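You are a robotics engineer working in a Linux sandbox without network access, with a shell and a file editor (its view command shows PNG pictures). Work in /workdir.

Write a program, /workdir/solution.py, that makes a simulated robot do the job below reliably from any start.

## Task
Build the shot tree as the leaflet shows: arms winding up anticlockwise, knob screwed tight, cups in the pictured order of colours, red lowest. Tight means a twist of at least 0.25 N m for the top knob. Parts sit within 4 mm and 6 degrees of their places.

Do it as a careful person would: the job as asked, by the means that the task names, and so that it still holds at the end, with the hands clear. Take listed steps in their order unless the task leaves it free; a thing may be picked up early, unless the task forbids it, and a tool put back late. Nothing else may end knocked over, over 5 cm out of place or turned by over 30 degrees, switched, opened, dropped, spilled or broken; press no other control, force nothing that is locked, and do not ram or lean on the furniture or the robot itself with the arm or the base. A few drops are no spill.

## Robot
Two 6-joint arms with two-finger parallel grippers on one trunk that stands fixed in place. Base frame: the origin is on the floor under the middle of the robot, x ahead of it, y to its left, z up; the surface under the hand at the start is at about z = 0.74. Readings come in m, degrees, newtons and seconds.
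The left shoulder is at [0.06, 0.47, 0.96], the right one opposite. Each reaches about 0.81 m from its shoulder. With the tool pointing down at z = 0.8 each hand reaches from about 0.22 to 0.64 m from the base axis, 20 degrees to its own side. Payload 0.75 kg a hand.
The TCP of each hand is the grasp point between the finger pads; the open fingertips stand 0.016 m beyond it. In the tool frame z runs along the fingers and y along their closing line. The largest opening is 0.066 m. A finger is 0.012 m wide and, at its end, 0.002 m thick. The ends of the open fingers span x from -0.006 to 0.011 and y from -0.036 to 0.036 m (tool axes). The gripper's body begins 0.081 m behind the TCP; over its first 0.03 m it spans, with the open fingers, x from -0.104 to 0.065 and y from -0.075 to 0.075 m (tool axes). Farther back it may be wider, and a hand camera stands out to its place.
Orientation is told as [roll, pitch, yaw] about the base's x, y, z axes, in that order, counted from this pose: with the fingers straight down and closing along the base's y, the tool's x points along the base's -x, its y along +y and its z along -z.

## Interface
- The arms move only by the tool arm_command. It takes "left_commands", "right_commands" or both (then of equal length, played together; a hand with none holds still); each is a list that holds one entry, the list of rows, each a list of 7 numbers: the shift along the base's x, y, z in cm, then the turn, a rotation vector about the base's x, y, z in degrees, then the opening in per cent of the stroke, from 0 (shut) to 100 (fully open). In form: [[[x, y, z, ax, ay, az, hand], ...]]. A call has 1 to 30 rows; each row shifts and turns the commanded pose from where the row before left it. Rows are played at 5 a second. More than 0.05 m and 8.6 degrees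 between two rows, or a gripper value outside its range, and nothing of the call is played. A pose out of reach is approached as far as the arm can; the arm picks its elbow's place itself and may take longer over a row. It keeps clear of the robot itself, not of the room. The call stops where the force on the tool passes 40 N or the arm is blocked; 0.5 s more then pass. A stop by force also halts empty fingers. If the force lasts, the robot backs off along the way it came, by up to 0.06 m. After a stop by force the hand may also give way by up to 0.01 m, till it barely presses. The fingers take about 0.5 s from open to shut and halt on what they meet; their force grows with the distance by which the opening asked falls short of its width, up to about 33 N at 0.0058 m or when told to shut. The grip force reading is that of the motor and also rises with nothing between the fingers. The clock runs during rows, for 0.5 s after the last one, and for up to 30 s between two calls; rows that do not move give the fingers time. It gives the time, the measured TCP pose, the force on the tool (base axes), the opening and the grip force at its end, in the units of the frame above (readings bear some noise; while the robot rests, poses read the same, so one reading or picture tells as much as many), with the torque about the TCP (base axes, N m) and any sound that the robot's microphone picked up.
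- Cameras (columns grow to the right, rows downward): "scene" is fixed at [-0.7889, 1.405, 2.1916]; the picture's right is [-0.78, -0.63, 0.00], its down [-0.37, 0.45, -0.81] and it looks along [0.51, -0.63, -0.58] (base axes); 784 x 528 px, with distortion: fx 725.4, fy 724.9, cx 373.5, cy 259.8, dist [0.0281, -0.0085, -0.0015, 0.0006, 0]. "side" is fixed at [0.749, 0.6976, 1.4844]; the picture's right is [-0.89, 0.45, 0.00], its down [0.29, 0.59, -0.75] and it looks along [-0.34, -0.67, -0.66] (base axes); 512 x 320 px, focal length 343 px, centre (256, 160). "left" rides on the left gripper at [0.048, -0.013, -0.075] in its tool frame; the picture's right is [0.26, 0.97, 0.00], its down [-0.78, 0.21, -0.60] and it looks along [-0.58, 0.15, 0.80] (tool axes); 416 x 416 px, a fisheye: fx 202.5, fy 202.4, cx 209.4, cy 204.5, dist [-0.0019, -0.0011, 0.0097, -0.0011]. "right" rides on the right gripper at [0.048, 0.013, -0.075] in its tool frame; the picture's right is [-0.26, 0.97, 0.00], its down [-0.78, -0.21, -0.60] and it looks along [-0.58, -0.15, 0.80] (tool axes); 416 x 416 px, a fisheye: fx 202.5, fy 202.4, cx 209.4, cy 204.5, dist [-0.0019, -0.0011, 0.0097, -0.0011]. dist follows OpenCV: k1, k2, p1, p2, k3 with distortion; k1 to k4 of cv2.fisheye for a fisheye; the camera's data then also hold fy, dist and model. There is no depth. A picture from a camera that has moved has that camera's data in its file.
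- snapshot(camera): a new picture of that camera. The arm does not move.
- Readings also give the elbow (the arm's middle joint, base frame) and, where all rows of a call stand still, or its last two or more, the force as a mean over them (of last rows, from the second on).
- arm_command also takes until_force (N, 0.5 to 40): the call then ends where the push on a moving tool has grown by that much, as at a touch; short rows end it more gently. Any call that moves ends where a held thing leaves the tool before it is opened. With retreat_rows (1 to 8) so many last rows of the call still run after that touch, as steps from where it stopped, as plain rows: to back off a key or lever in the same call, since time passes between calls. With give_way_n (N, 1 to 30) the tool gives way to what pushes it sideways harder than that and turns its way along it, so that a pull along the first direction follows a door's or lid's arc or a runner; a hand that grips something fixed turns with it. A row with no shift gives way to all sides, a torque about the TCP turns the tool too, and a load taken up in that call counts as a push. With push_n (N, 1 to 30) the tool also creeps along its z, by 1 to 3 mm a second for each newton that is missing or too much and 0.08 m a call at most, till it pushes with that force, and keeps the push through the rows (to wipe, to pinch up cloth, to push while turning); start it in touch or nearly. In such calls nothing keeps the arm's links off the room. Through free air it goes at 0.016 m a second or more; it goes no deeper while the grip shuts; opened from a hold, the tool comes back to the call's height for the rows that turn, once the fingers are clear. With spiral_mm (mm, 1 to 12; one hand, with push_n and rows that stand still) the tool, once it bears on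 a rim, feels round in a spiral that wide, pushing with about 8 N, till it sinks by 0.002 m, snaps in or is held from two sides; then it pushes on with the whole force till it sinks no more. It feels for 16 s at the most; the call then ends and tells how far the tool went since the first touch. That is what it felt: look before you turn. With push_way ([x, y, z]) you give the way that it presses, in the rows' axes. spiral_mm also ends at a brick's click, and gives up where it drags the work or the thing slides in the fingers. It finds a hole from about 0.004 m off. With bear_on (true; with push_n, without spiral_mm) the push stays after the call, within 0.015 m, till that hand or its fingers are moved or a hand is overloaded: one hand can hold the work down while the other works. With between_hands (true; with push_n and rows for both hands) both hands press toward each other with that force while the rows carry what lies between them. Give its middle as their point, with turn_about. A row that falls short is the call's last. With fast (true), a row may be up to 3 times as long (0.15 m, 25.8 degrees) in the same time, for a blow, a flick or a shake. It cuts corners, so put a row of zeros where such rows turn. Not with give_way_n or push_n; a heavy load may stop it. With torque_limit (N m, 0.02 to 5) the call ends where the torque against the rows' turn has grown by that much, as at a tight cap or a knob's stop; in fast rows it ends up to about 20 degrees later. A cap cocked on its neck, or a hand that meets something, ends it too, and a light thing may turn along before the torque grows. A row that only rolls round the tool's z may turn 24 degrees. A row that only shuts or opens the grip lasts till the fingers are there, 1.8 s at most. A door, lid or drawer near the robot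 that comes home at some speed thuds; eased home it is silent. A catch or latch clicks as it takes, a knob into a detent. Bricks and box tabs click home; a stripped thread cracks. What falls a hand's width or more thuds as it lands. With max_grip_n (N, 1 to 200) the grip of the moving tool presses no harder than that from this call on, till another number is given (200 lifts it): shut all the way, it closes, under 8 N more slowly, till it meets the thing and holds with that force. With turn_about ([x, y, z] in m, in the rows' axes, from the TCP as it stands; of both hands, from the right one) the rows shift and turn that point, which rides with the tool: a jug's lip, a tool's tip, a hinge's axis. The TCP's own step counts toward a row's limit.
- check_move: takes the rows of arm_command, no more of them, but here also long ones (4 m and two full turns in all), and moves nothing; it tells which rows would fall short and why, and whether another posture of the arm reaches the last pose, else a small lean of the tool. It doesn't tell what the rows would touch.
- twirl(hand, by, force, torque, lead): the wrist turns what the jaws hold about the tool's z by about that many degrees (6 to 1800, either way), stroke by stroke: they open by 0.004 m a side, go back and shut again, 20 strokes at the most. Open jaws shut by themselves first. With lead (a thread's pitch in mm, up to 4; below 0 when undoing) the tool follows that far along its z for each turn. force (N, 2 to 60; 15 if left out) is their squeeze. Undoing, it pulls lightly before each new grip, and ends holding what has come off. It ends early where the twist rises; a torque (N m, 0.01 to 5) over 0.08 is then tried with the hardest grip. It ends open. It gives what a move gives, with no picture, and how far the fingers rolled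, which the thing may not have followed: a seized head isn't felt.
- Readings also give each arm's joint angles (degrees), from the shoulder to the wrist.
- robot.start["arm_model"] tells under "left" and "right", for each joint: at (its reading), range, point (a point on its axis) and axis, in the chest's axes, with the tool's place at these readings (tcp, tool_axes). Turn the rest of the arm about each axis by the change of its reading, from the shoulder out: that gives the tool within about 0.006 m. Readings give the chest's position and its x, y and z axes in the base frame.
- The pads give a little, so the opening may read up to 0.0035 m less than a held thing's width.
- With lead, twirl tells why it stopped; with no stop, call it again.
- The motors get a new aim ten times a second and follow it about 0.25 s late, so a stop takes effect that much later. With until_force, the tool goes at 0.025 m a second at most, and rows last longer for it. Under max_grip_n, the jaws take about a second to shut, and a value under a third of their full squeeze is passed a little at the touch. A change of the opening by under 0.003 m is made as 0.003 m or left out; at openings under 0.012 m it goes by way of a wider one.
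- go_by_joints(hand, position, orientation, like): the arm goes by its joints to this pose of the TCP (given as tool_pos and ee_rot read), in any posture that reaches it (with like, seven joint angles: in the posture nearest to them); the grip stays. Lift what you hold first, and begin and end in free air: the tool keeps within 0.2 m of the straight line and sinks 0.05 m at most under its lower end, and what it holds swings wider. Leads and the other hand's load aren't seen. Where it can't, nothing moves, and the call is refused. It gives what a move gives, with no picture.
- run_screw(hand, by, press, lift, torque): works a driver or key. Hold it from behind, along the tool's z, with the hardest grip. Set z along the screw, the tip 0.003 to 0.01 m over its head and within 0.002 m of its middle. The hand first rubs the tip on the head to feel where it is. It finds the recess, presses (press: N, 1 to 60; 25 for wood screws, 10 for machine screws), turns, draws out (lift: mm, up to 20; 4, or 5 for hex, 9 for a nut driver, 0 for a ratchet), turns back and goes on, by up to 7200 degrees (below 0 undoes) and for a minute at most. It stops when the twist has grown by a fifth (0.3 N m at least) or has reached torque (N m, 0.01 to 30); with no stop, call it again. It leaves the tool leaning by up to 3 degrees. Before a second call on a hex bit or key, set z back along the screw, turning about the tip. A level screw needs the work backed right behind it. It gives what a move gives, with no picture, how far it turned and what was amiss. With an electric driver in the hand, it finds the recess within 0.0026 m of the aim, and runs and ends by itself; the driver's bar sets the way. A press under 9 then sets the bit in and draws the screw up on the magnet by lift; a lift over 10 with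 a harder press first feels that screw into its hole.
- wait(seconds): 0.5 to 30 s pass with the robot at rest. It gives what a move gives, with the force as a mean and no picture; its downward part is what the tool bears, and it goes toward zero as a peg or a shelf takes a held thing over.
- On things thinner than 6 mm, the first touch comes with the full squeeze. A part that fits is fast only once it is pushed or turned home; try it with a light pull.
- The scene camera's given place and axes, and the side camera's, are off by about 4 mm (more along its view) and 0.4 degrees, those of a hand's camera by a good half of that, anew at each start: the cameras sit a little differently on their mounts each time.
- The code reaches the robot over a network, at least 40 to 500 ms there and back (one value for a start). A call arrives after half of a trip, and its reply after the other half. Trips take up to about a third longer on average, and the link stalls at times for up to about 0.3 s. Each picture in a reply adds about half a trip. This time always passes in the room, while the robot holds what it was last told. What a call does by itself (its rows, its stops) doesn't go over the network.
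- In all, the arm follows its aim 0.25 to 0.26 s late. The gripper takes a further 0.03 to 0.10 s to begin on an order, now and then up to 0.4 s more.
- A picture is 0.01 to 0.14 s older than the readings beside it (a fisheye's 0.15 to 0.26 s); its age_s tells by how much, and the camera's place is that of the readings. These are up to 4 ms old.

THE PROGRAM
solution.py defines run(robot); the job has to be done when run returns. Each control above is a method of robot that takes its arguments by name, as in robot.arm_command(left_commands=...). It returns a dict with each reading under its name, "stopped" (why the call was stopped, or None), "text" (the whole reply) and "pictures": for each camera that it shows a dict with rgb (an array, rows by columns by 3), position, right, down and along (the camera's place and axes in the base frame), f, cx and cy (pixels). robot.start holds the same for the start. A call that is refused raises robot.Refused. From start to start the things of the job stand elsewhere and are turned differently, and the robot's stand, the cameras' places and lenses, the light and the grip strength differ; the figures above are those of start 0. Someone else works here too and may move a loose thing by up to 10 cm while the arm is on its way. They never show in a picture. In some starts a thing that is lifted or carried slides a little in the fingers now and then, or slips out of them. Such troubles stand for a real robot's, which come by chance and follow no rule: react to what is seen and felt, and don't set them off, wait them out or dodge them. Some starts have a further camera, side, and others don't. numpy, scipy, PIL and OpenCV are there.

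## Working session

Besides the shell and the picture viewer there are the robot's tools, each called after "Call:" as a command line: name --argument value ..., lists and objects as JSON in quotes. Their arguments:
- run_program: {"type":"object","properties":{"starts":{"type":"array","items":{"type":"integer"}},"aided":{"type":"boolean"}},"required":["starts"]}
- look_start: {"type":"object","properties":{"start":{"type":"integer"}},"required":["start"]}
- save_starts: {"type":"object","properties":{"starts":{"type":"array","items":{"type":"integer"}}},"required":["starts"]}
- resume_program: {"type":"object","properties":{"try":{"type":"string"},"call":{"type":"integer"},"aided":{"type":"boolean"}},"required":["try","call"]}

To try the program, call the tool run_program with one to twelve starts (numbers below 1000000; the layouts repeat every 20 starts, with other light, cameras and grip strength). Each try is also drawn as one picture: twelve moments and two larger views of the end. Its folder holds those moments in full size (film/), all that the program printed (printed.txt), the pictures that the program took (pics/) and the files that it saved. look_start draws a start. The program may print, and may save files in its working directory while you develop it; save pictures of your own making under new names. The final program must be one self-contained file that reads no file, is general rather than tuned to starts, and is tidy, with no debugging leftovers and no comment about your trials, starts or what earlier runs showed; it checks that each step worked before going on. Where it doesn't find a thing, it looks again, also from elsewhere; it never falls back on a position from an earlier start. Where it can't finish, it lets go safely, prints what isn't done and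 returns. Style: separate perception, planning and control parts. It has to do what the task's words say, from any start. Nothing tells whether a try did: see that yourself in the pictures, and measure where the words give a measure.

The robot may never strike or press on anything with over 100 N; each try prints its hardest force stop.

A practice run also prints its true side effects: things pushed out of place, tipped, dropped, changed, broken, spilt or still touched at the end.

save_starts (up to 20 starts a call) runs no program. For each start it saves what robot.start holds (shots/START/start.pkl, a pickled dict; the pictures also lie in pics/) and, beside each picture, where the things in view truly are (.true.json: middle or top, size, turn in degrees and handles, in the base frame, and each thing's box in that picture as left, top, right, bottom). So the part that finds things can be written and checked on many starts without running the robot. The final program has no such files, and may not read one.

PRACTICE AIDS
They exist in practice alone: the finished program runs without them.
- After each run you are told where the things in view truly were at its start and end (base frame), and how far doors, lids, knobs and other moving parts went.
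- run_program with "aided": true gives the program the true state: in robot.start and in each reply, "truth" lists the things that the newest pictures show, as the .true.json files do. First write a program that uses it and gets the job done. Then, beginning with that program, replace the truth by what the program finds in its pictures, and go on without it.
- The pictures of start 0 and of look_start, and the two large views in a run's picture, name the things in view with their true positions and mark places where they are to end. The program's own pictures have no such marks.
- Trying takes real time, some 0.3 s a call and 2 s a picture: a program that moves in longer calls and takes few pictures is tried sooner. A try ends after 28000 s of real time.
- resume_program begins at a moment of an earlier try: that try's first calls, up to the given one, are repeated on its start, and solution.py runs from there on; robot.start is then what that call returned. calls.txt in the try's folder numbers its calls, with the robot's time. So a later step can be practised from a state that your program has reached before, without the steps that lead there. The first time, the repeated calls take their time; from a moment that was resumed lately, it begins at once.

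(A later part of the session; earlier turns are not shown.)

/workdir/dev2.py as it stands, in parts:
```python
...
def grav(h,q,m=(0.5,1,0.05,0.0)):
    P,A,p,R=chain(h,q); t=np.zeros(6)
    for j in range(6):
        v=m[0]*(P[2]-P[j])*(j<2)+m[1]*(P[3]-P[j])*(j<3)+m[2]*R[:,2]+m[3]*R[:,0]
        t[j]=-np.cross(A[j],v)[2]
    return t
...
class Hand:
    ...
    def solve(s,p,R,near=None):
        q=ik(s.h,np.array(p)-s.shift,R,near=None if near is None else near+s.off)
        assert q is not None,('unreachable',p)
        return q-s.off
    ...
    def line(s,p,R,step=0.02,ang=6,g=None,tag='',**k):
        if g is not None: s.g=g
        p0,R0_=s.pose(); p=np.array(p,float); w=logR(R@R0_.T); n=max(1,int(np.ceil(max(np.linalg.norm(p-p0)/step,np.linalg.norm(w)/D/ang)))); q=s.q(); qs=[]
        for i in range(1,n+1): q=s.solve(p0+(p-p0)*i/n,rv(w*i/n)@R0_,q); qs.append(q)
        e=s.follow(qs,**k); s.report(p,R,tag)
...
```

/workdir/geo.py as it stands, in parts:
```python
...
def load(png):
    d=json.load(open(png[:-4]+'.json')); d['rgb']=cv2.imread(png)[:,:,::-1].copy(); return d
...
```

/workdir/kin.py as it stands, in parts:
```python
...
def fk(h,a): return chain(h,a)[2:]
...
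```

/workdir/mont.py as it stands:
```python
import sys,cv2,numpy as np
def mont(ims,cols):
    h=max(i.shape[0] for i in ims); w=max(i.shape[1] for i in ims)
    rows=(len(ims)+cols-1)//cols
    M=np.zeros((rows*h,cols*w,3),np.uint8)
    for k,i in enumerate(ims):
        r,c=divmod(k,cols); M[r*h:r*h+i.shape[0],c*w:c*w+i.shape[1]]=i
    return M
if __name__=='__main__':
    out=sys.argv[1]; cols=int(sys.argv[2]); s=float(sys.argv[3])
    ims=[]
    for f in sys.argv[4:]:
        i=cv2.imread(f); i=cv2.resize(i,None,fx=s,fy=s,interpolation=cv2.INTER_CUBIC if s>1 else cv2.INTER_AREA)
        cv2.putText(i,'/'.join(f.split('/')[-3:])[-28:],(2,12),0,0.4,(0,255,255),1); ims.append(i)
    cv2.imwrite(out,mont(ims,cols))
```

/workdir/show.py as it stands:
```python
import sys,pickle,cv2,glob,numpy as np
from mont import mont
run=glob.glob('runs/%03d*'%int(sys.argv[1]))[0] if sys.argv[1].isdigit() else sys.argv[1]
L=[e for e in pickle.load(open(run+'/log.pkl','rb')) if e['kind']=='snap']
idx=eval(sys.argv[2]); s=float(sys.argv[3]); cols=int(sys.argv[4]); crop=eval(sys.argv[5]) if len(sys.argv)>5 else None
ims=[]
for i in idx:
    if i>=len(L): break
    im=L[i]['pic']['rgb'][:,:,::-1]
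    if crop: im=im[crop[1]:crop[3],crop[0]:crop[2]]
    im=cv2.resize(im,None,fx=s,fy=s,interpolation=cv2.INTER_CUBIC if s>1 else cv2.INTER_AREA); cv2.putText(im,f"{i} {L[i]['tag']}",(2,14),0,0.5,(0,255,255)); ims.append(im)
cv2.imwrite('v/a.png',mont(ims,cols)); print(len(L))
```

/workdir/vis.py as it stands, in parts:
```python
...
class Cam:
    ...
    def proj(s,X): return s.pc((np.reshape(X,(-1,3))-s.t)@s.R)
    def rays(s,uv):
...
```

View /workdir/v/a.png

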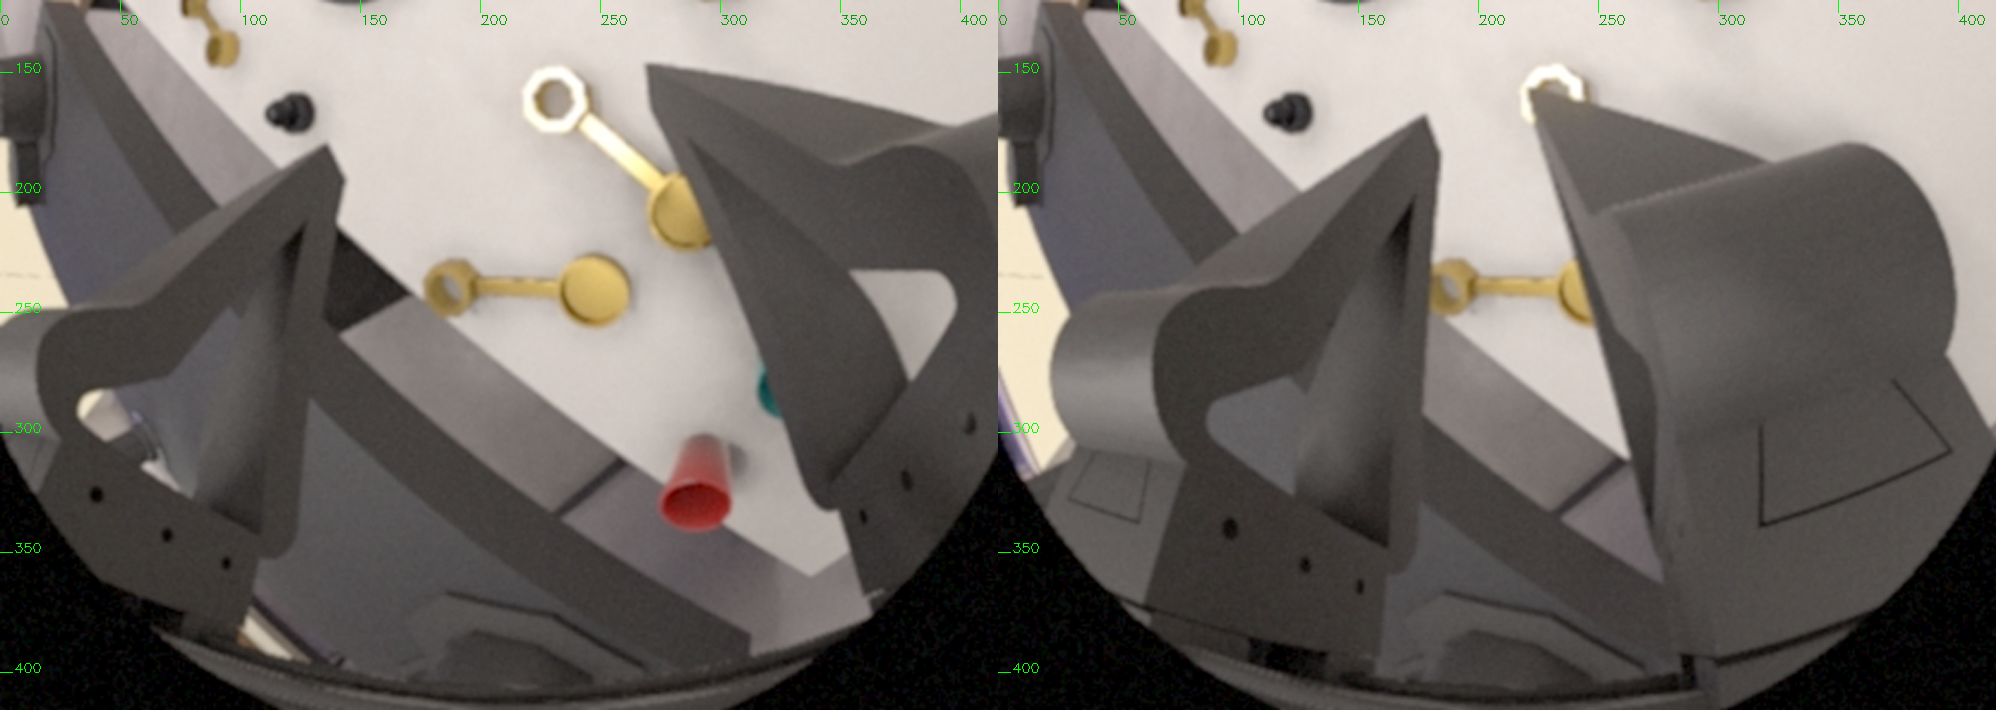

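```bash
cd /workdir; cat > fg.py <<'E'
from pnp import *
L=[e for e in pickle.load(open('runs/007_start0/log.pkl','rb')) if e['kind']=='snap']
def hcam(e):
    h=e['cam']; c=Cam(e['pic']); r=e['r']; p,R=np.array(r[h+'_tool_pos']),Rof(r[h+'_ee_rot']); c.R=R.T@c.R; c.t=R.T@(c.t-p)+(np.array([-2.7,3.0,3.1]) if h=='right' else np.array([0.7,0.2,0.75]))*1e-3; return c,r[h+'_grip_width']
if __name__=='__main__':
  (c0,w0),(c1,w1)=hcam(L[0]),hcam(L[3]); print(c0.t,c0.R,w0,w1)
  for n,s,a,b in [('tipA',-1,(328,145),(427,115)),('tipB',-1,(345,182),(442,152)),('base',-1,(285,556),(412,572)),('neck',-1,(130,305),(277,280)),('d1',-1,(96,495),(232,527)),('d2',-1,(167,535),(307,565)),('d3',-1,(226,563),(362,587)),('bulgetop',-1,(90,310),(215,288)),('bulgeout',-1,(37,365),(155,365)),('bulgeend',-1,(62,440),(190,462)),('slot',-1,(305,220),(415,200)),('in2',-1,(262,533),(390,548)),('tipR',1,(647,65),(532,90))]:
    A=np.zeros((3,3)); B=np.zeros(3)
    for c,w,p in ((c0,w0,a),(c1,w1,b)):
        d=c.rays([(p[0]+.5)/2.4-.5,(p[1]+.5)/2.4+119.5])[0]; M=np.eye(3)-np.outer(d,d); A+=M; B+=M@(c.t-[0,s*w/2,0])
    print(n,np.linalg.solve(A,B)*1000*[1,s,1])
E
python fg.py; python show.py 7 "[12,14,16]" 1.6 3; cat runs/007*/pics/*right.json | head -c 700
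```

```text
[ 0.05  0.02 -0.07] [[-0.25 -0.78 -0.58]
 [ 0.97 -0.2  -0.15]
 [ 0.   -0.6   0.8 ]] 0.066 0.02
tipA [ 8.45  0.29 15.24]
tipB [-0.05 -0.37 13.53]
base [-22.96   6.17 -58.96]
neck [ 23.17   1.22 -44.19]
d1 [ 13.1    6.87 -63.82]
d2 [  0.99   7.08 -63.82]
d3 [-10.92   7.1  -63.81]
bulgetop [ 24.94   6.68 -46.03]
bulgeout [ 26.84   6.51 -56.01]
bulgeend [ 20.09   6.47 -60.79]
slot [ 2.21  2.27 -3.43]
in2 [-17.26   7.15 -56.68]
tipR [ 8.92  1.2  14.54]
18
{"position": [0.2994, -0.0626, 1.0767], "right": [0.2541, 0.9671, -0.0112], "down": [0.7799, -0.1982, 0.5937], "along": [0.5719, -0.1596, -0.8046], "f": 202.5, "cx": 209.4, "cy": 204.5, "fy": 202.4, "dist": [-0.0019, -0.0011, 0.0097, -0.0011], "model": "fisheye", "age_s": 0.174}{"position": [0.4544, -0.3077, 1.0315], "right": [0.438, -0.7794, -0.4479], "down": [-0.8153, -0.5543, 0.1675], "along": [-0.3788, 0.2919, -0.8783], "f": 202.5, "cx": 209.4, "cy": 204.5, "fy": 202.4, "dist": [-0.0019, -0.0011, 0.0097, -0.0011], "model": "fisheye", "age_s": 0.176}{"position": [0.4542, -0.3076, 1.0316], "right": [0.4396, -0.7787, -0.4476], "down": [-0.8146, -0.5556, 0.1665], "along": [-0.3783, 0.2916, -
```

View /workdir/v/a.png

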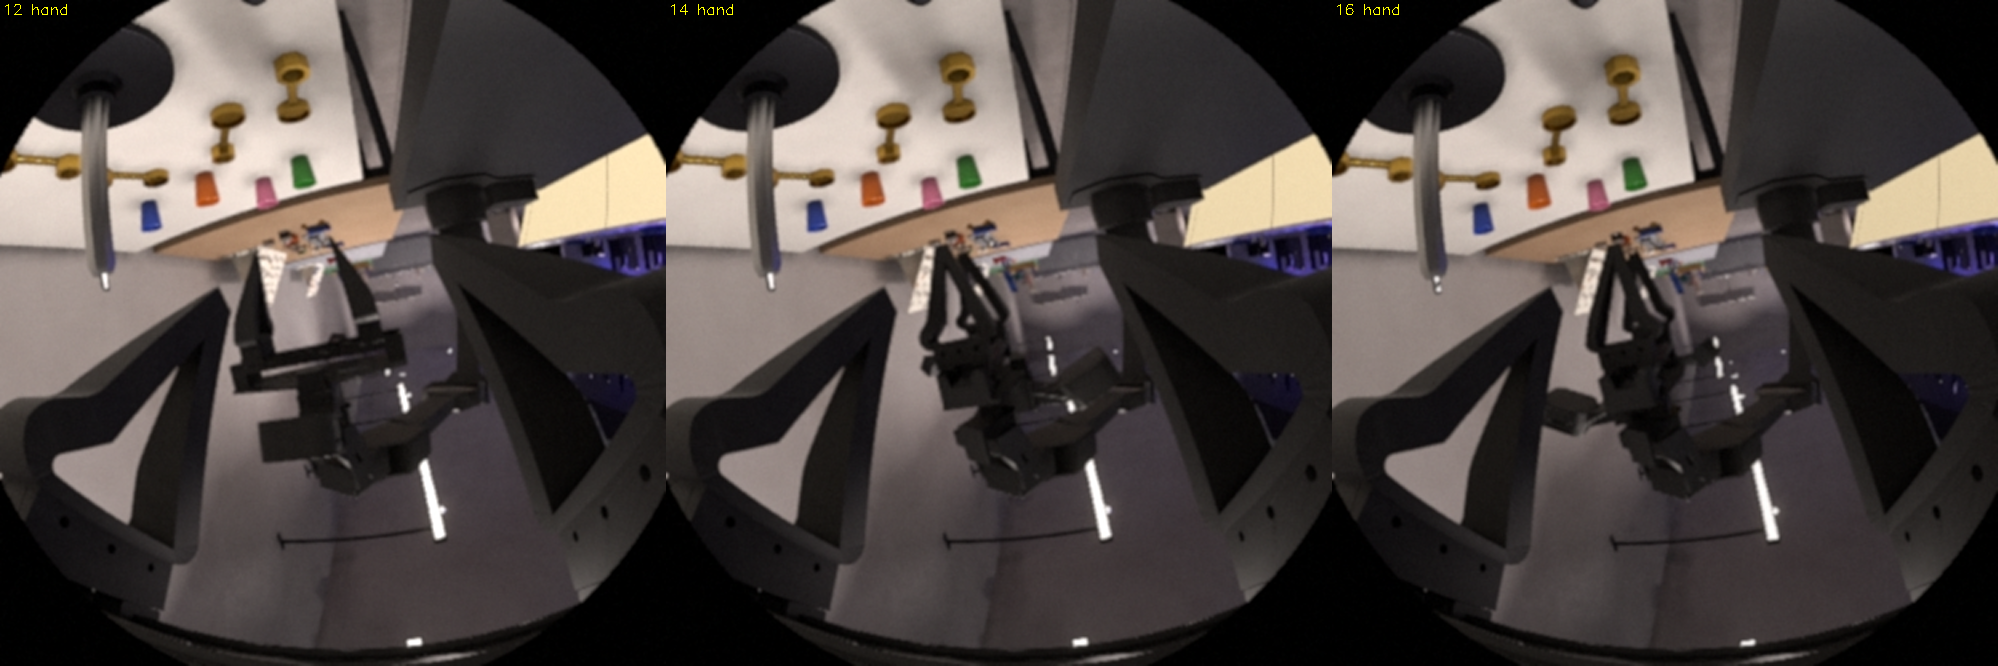

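```bash
mkdir -p /workdir/src; cd /workdir; python - <<'E'
import pickle,numpy as np
for s in range(0,20,3):
    d=pickle.load(open(f'shots/{s}/start.pkl','rb')); print(s,d['chest position'],d['left_tool_pos'],d['right_tool_pos'],d['left_ee_rot'],d['right_ee_rot'],list(d['pictures']), round(d['pictures']['right']['f']),round(d['pictures']['left']['f']))
E
cat > src/a_geometry.py <<'E'
"""Builds the shot tree: eight arms up the post, the knob screwed tight, eight cups on the dishes.

Perception calibrates both robot arms against the things on the table and keeps a map of these things.
Planning picks grasps, places to hand things over and free paths on that map.
Control turns joint paths into rows for the robot. The job strings the steps together and checks each.
Lengths are in metres, angles in radians, poses 4 x 4 matrices; z = 0 is the table top.
"""
import itertools
from collections import namedtuple

import cv2
import numpy as np
from scipy.optimize import least_squares, linear_sum_assignment
from scipy.sparse.csgraph import dijkstra
from scipy.spatial.transform import Rotation

MM = 1e-3
DEG = np.pi / 180
UP = np.array([0.0, 0.0, 1.0])
SIDES = {"right": -1, "left": 1}
COLOUR_ORDER = ["red", "orange", "yellow", "green", "teal", "blue", "purple", "pink"]


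class Trouble(Exception):
    """A step did not work."""


# ======================================================================================================
# Geometry
# ======================================================================================================

def rot(axis, angle):
    """Rotation matrices about a coordinate axis (0, 1 or 2) for one angle or an array of them."""
    angle = np.asarray(angle, float)
    i, j = (axis + 1) % 3, (axis + 2) % 3
    R = np.zeros(angle.shape + (3, 3))
    R[..., axis, axis] = 1
    R[..., i, i] = R[..., j, j] = np.cos(angle)
    R[..., j, i] = np.sin(angle)
    R[..., i, j] = -np.sin(angle)
    return R


def pose(R=np.eye(3), p=(0, 0, 0)):
    R, p = np.asarray(R, float), np.asarray(p, float)
    T = np.zeros(np.broadcast_shapes(R.shape[:-2], p.shape[:-1]) + (4, 4))
    T[..., :3, :3], T[..., :3, 3], T[..., 3, 3] = R, p, 1
    return T


def flat_pose(x, y, yaw=0.0, z=0.0):
    return pose(rot(2, yaw), (x, y, z))


def raised(T, height):
    """The pose moved up by a height, or by each of an array of heights."""
    return pose(p=np.multiply.outer(height, UP)) @ T


def invert(T):
    return np.linalg.inv(T)


def moved(T, points):
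    return points @ np.swapaxes(T[..., :3, :3], -1, -2) + T[..., None, :3, 3]


def from_twist(x):
    return pose(cv2.Rodrigues(np.array(x[3:], float))[0], x[:3])


def to_twist(T):
    return np.r_[T[:3, 3], Rotation.from_matrix(T[:3, :3]).as_rotvec()]


def adjoint(T):
    """Carries a small twist from the frame T into the frame that T is given in."""
    A = np.zeros((6, 6))
    A[:3, :3] = A[3:, 3:] = T[:3, :3]
    A[:3, 3:] = np.cross(T[:3, 3], T[:3, :3].T).T
    return A


def unit(v):
    return v / (np.linalg.norm(v, axis=-1, keepdims=True) + 1e-12)


def wrap(angle, period=2 * np.pi):
    return (angle + period / 2) % period - period / 2


def yaw_of(T):
    return np.arctan2(T[1, 0], T[0, 0])


def tilt_of(T):
    return np.arccos(np.clip(T[2, 2], -1, 1))


def spread(shift, turn):
    """Covariance of a twist; shift in mm and turn in degrees, each one number or three."""
    return np.diag(np.r_[np.ones(3) * shift * MM, np.ones(3) * turn * DEG] ** 2)


# ======================================================================================================
# The robot's build
# ======================================================================================================

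TABLE_HEIGHT = 0.74
SHOULDER = {side: np.array([0.06, 0.47 * sign, 0.96 - TABLE_HEIGHT]) for side, sign in SIDES.items()}
UPPER_ARM, ELBOW_KINK = np.hypot(0.3, 0.05955), np.arctan2(0.05955, 0.3)
FOREARM, WRIST_TO_TCP = 0.3, 0.1997
JOINT_MIN = np.array([-110, -95, 25, -150, 12, -171]) * DEG
JOINT_MAX = np.array([110, 66, 168, 150, 122, 171]) * DEG
FINGERS_DOWN = np.diag([-1.0, 1.0, -1.0])
FLANGE_TO_TOOL = rot(1, np.pi / 2)
STROKE = 0.066
PINCH = np.array([0.004, 0.0, 0.012])  # where the fingertips touch a thing, in the tool frame


def forward(side, q):
    """Elbow, wrist and tool pose for joint angles q[..., 6]."""
    swing = rot(2, q[..., 0])
    elbow = SHOULDER[side] + UPPER_ARM * (swing @ rot(1, q[..., 1] + ELBOW_KINK))[..., 2]
    forearm = swing @ rot(1, q[..., 1] + q[..., 2] - np.pi / 2)
    wrist = elbow + FOREARM * forearm[..., 0]
    flange = forearm @ rot(0, q[..., 3]) @ rot(1, q[..., 4]) @ rot(0, q[..., 5])
    return elbow, wrist, pose(flange @ FLANGE_TO_TOOL, wrist + WRIST_TO_TCP * flange[..., 0])


def inverse(side, T):
    """Joint angles for tool poses T[..., 4, 4]; a pose out of reach gives a straight elbow."""
    wrist = T[..., :3, 3] - WRIST_TO_TCP * T[..., :3, 2] - SHOULDER[side]
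    out, height = np.hypot(wrist[..., 0], wrist[..., 1]), wrist[..., 2]
    span = np.hypot(out, height)
    bend = np.arccos(np.clip((UPPER_ARM ** 2 + span ** 2 - FOREARM ** 2) / (2 * UPPER_ARM * span), -1, 1))
    lean = np.arctan2(out, height) - bend
    dip = np.arctan2(UPPER_ARM * np.cos(lean) - height, out - UPPER_ARM * np.sin(lean))
    swing = np.arctan2(wrist[..., 1], wrist[..., 0])
    M = np.swapaxes(rot(2, swing) @ rot(1, dip), -1, -2) @ T[..., :3, :3] @ FLANGE_TO_TOOL.T
    return np.stack([swing, lean - ELBOW_KINK, dip + np.pi / 2 - lean + ELBOW_KINK,
                     np.arctan2(M[..., 1, 0], -M[..., 2, 0]), np.arccos(np.clip(M[..., 0, 0], -1, 1)),
                     np.arctan2(M[..., 0, 1], M[..., 0, 2])], -1)


def within_limits(q):
    return ((q >= JOINT_MIN) & (q <= JOINT_MAX)).all(-1)


def gravity_levers(side, q):
    """How strongly the arm's weight loads each joint, as lever lengths."""
    elbow, wrist, tool = forward(side, q)
    out = rot(2, q[..., 0])[..., 0]
    forearm = unit(wrist - elbow)
    hand = 0.05 * tool[..., :3, 2]
    at_elbow = wrist - elbow + hand
    at_shoulder = at_elbow + 1.5 * (elbow - SHOULDER[side])
    pitch_axis = unit(np.cross(forearm, hand))
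    zero = np.zeros(q.shape[:-1])
    return np.stack([zero, (at_shoulder * out).sum(-1), (at_elbow * out).sum(-1),
                     -np.cross(forearm, hand)[..., 2], -np.cross(pitch_axis, hand)[..., 2], zero], -1)


def leaning(azimuth, tilt, camera_on_top):
    """Tool orientation whose fingers lean by tilt toward an azimuth and close along a level line."""
    return rot(2, azimuth) @ rot(1, -np.asarray(tilt)) @ FINGERS_DOWN @ rot(2, np.pi * np.asarray(camera_on_top))


def pinching(point, R):
    """Tool pose with orientation R that has its fingertips at a point."""
    return pose(R, point - R @ PINCH)


# Balls (x, y, z, radius; mm) that cover a finger, with y counted outward from its pad, and the rest of a hand.
FINGER_BALLS = MM * np.array([
    (4, 2, 11, 5), (3, 4, -1, 8), (2, 7, -16, 11), (-7, 10, -33, 11), (11, 10, -33, 11),
    (-11, 16, -54, 15), (15, 16, -54, 15), (0, 20, -72, 18)])
BODY_BALLS = MM * np.array(
    [(x, y, -97, 19) for x in (-12, 12) for y in (-60, -30, 0, 30, 60)]
    + [(0, y, -127, 28) for y in (-45, 0, 45)] + [(0, 0, -160, 38), (0, 0, -200, 40)]
    + [(-88, -8, -113, 26), (-88, 8, -113, 26), (-50, 0, -112, 20), (47, -12, -90, 19), (47, 12, -90, 19)])
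# Convex pieces of a finger (mm) as the hand's own camera sees it.
FINGER_OUTLINE = [MM * np.array(piece) for piece in (
    [(x, y, 16) for x in (-2, 9.5) for y in (0, 2)] + [(x, y, -46) for x in (-21, 24) for y in (2.5, 24)],
    [(x, y, z) for x, z in ((-25, -46), (26, -44), (29, -55), (26, -72), (-25, -72)) for y in (5, 30)])]


def hand_balls(opening):
    finger = FINGER_BALLS + (0, opening / 2, 0, 0)
    return np.vstack([finger, finger * (1, -1, 1, 1), BODY_BALLS])


# ======================================================================================================
# The parts' shapes
# ======================================================================================================

BASE_RADIUS, BASE_HEIGHT, FIRST_SEAT = 0.078, 0.012, 0.0335
POST_FLAT, POST_SHOULDER, POST_TOP, STUD_TOP = 0.012, 0.1945, 0.2005, 0.214
RING_FLAT, BORE_FLAT, RING_HEIGHT = 0.018, 0.01235, 0.0212
ARM_LENGTH, DISH_RADIUS, DISH_HEIGHT, DISH_FLOOR = 0.098, 0.023, 0.014, 0.004
CUP_FOOT, CUP_RIM, CUP_HEIGHT = 0.017, 0.0225, 0.056
KNOB_RADIUS, KNURL_HEIGHT, KNOB_HEIGHT, THREAD_PITCH = 0.018, 0.013, 0.0365, 0.00125
FACET = np.pi / 4

# layers: groups of convex pieces, later groups in front; hole: the two mouths of a bore;
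# rims: (loop, width) on top faces; drums: upright cylinders (x, bottom, top, radius, bore) that fill the part.
Shape = namedtuple("Shape", "name layers hole rims drums centre")


def circle(radius, z, x=0.0, corners=32, phase=0.0):
    a = (np.arange(corners) + phase) * 2 * np.pi / corners
    return np.c_[x + radius * np.cos(a), radius * np.sin(a), np.full(corners, z)]


def octagon(flat, z):
    return circle(flat / np.cos(FACET / 2), z, corners=8, phase=0.5)


def lathe(*profile, x=0.0, corners=32):
    return np.vstack([circle(radius, z, x, corners) for radius, z in profile])


ARM = Shape(
    "arm",
    [[np.vstack([octagon(RING_FLAT, 0), octagon(RING_FLAT, RING_HEIGHT)]),
      np.array(list(itertools.product((RING_FLAT, ARM_LENGTH - 0.022), (-0.005, 0.005), (0, 0.008)))),
      lathe((DISH_RADIUS, 0), (DISH_RADIUS, DISH_HEIGHT), x=ARM_LENGTH)]],
    (octagon(BORE_FLAT, 0), octagon(BORE_FLAT, RING_HEIGHT)),
    [(octagon(BORE_FLAT, RING_HEIGHT), 0.005)],
    np.array([(0, 0, RING_HEIGHT, 0.019, 0.0125), (ARM_LENGTH, 0, DISH_HEIGHT, DISH_RADIUS, 0)]
             + [(x, 0, 0.008, 0.006, 0) for x in (0.025, 0.036, 0.047, 0.058, 0.069)]),
    np.array([0.05, 0, 0.008]))
CUP = Shape(
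    "cup", [[lathe((CUP_FOOT, 0), (CUP_RIM, CUP_HEIGHT))]], None, [],
    np.array([(0, 0, 0.02, 0.019, 0), (0, 0.02, 0.04, 0.021, 0), (0, 0.04, CUP_HEIGHT, CUP_RIM, 0)]),
    np.array([0, 0, 0.03]))
KNOB = Shape(
    "knob",
    [[lathe((KNOB_RADIUS, 0), (KNOB_RADIUS, KNURL_HEIGHT)),
      lathe((0.0073, KNURL_HEIGHT), (0.0122, 0.0287), (0.00785, KNOB_HEIGHT))]], None, [],
    np.array([(0, 0, KNURL_HEIGHT, KNOB_RADIUS, 0), (0, KNURL_HEIGHT, KNOB_HEIGHT, 0.0122, 0)]),
    np.array([0, 0, 0.013]))
TREE = Shape(
    "tree",
    [[lathe((BASE_RADIUS, 0), (BASE_RADIUS, BASE_HEIGHT), corners=64)],
     [np.vstack([octagon(POST_FLAT, FIRST_SEAT), octagon(POST_FLAT, POST_SHOULDER), octagon(0.009, POST_TOP)]),
      lathe((0.004, POST_TOP), (0.004, STUD_TOP), corners=16)]], None,
    [(octagon(0.009, POST_TOP), 0.003)],
    np.array([(0, 0, BASE_HEIGHT, BASE_RADIUS, 0), (0, 0, FIRST_SEAT, 0.019, 0), (0, 0, POST_TOP, 0.013, 0),
              (0, 0, STUD_TOP, 0.004, 0)]),
    np.array([0, 0, 0.1]))


def seat(level):
    """Pose of the arm on that level (0 is the lowest) in the frame of the base."""
    return flat_pose(0, 0, level * FACET, FIRST_SEAT + level * RING_HEIGHT)


def balls_of(shape):
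    """Balls (x, y, z, radius) that roughly cover a part."""
    x, bottom, top, radius, _ = shape.drums.T
    half = np.minimum(radius, (top - bottom) / 2 + 0.002)
    balls = []
    for k in range(len(x)):
        inner = radius[k] - half[k]
        centres = circle(inner, (bottom[k] + top[k]) / 2, x[k], 6 if inner > 0.002 else 1)
        balls.append(np.c_[centres, np.full(len(centres), half[k])])
    return np.vstack(balls)


E
cat > t1.py <<'E'
exec(open('src/a_geometry.py').read())
import kin,dev2,fg
from mont import mont
rng=np.random.default_rng(0); q=rng.uniform(JOINT_MIN,JOINT_MAX,(5,6)); q[:,1]=0.3;q[:,2]=1.2
print(np.abs(inverse('left',forward('left',q)[2])-q).max(), forward('left',q)[2][0,:3,3]-kin.fk('left',q[0])[0], gravity_levers('left',q)[1]-dev2.grav('left',q[1]))
ims=[]
for i in (0,2,4,7):
    c,w=fg.hcam(fg.L[i]); im=(255*(c.rgb[:,:,::-1]/255.)**0.6).astype(np.uint8).copy()
    for s in (-1,1):
        for P in FINGER_OUTLINE:
            P=(P+(0,w/2,0))*(1,s,1); t=np.linspace(0,1,7)[:,None,None,None]; X=(P[None,:,None]*t+P[None,None]*(1-t)).reshape(-1,3)
            cv2.polylines(im,[cv2.convexHull(c.proj(X).astype(np.int32))],True,(0,255,0))
    ims.append(im)
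cv2.imwrite('v/a.png',cv2.resize(mont(ims,4),None,fx=1.2,fy=1.2))
E
python t1.py
```

```text
0 [0.0001, 0.0002, 0.9599] [0.3789, 0.1764, 0.9779] [0.3459, -0.0768, 1.0011] [0.5, 0.6, 0.0] [-0.6, 0.4, 0.0] ['scene', 'right', 'left', 'side'] 202 202
3 [-0.0, 0.0001, 0.96] [0.2975, 0.1922, 1.0895] [0.2885, -0.0281, 1.0445] [0.4, 0.5, 0.0] [-0.7, 0.3, 0.1] ['scene', 'right', 'left', 'side'] 202 202
6 [0.0, 0.0001, 0.9601] [0.4176, 0.3298, 1.0427] [0.3451, -0.0794, 1.0172] [0.1, 0.5, 0.0] [-0.6, 0.4, 0.2] ['scene', 'right', 'left', 'side'] 202 202
9 [0.0001, -0.0001, 0.9601] [0.3753, 0.1844, 0.9983] [0.2722, -0.1004, 1.0782] [0.4, 0.6, -0.1] [-0.6, 0.3, 0.0] ['scene', 'right', 'left', 'side'] 202 202
12 [-0.0002, -0.0002, 0.9601] [0.3353, 0.1132, 1.0465] [0.3883, -0.2297, 1.0401] [0.5, 0.5, -0.1] [-0.3, 0.5, 0.1] ['scene', 'right', 'left', 'side'] 202 202
15 [0.0001, 0.0001, 0.9599] [0.3669, 0.2009, 1.0367] [0.3832, -0.1672, 0.9777] [0.4, 0.5, 0.0] [-0.5, 0.5, 0.0] ['scene', 'right', 'left', 'side'] 202 202
18 [0.0, 0.0001, 0.9599] [0.3344, 0.1161, 1.0119] [0.261, -0.1256, 1.0877] [0.6, 0.5, 0.0] [-0.5, 0.1, 0.0] ['scene', 'right', 'left', 'side'] 202 202
8.881784197001252e-16 [ 0.    0.   -0.74] [ 0.  0.  0.  0. -0.  0.]
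```

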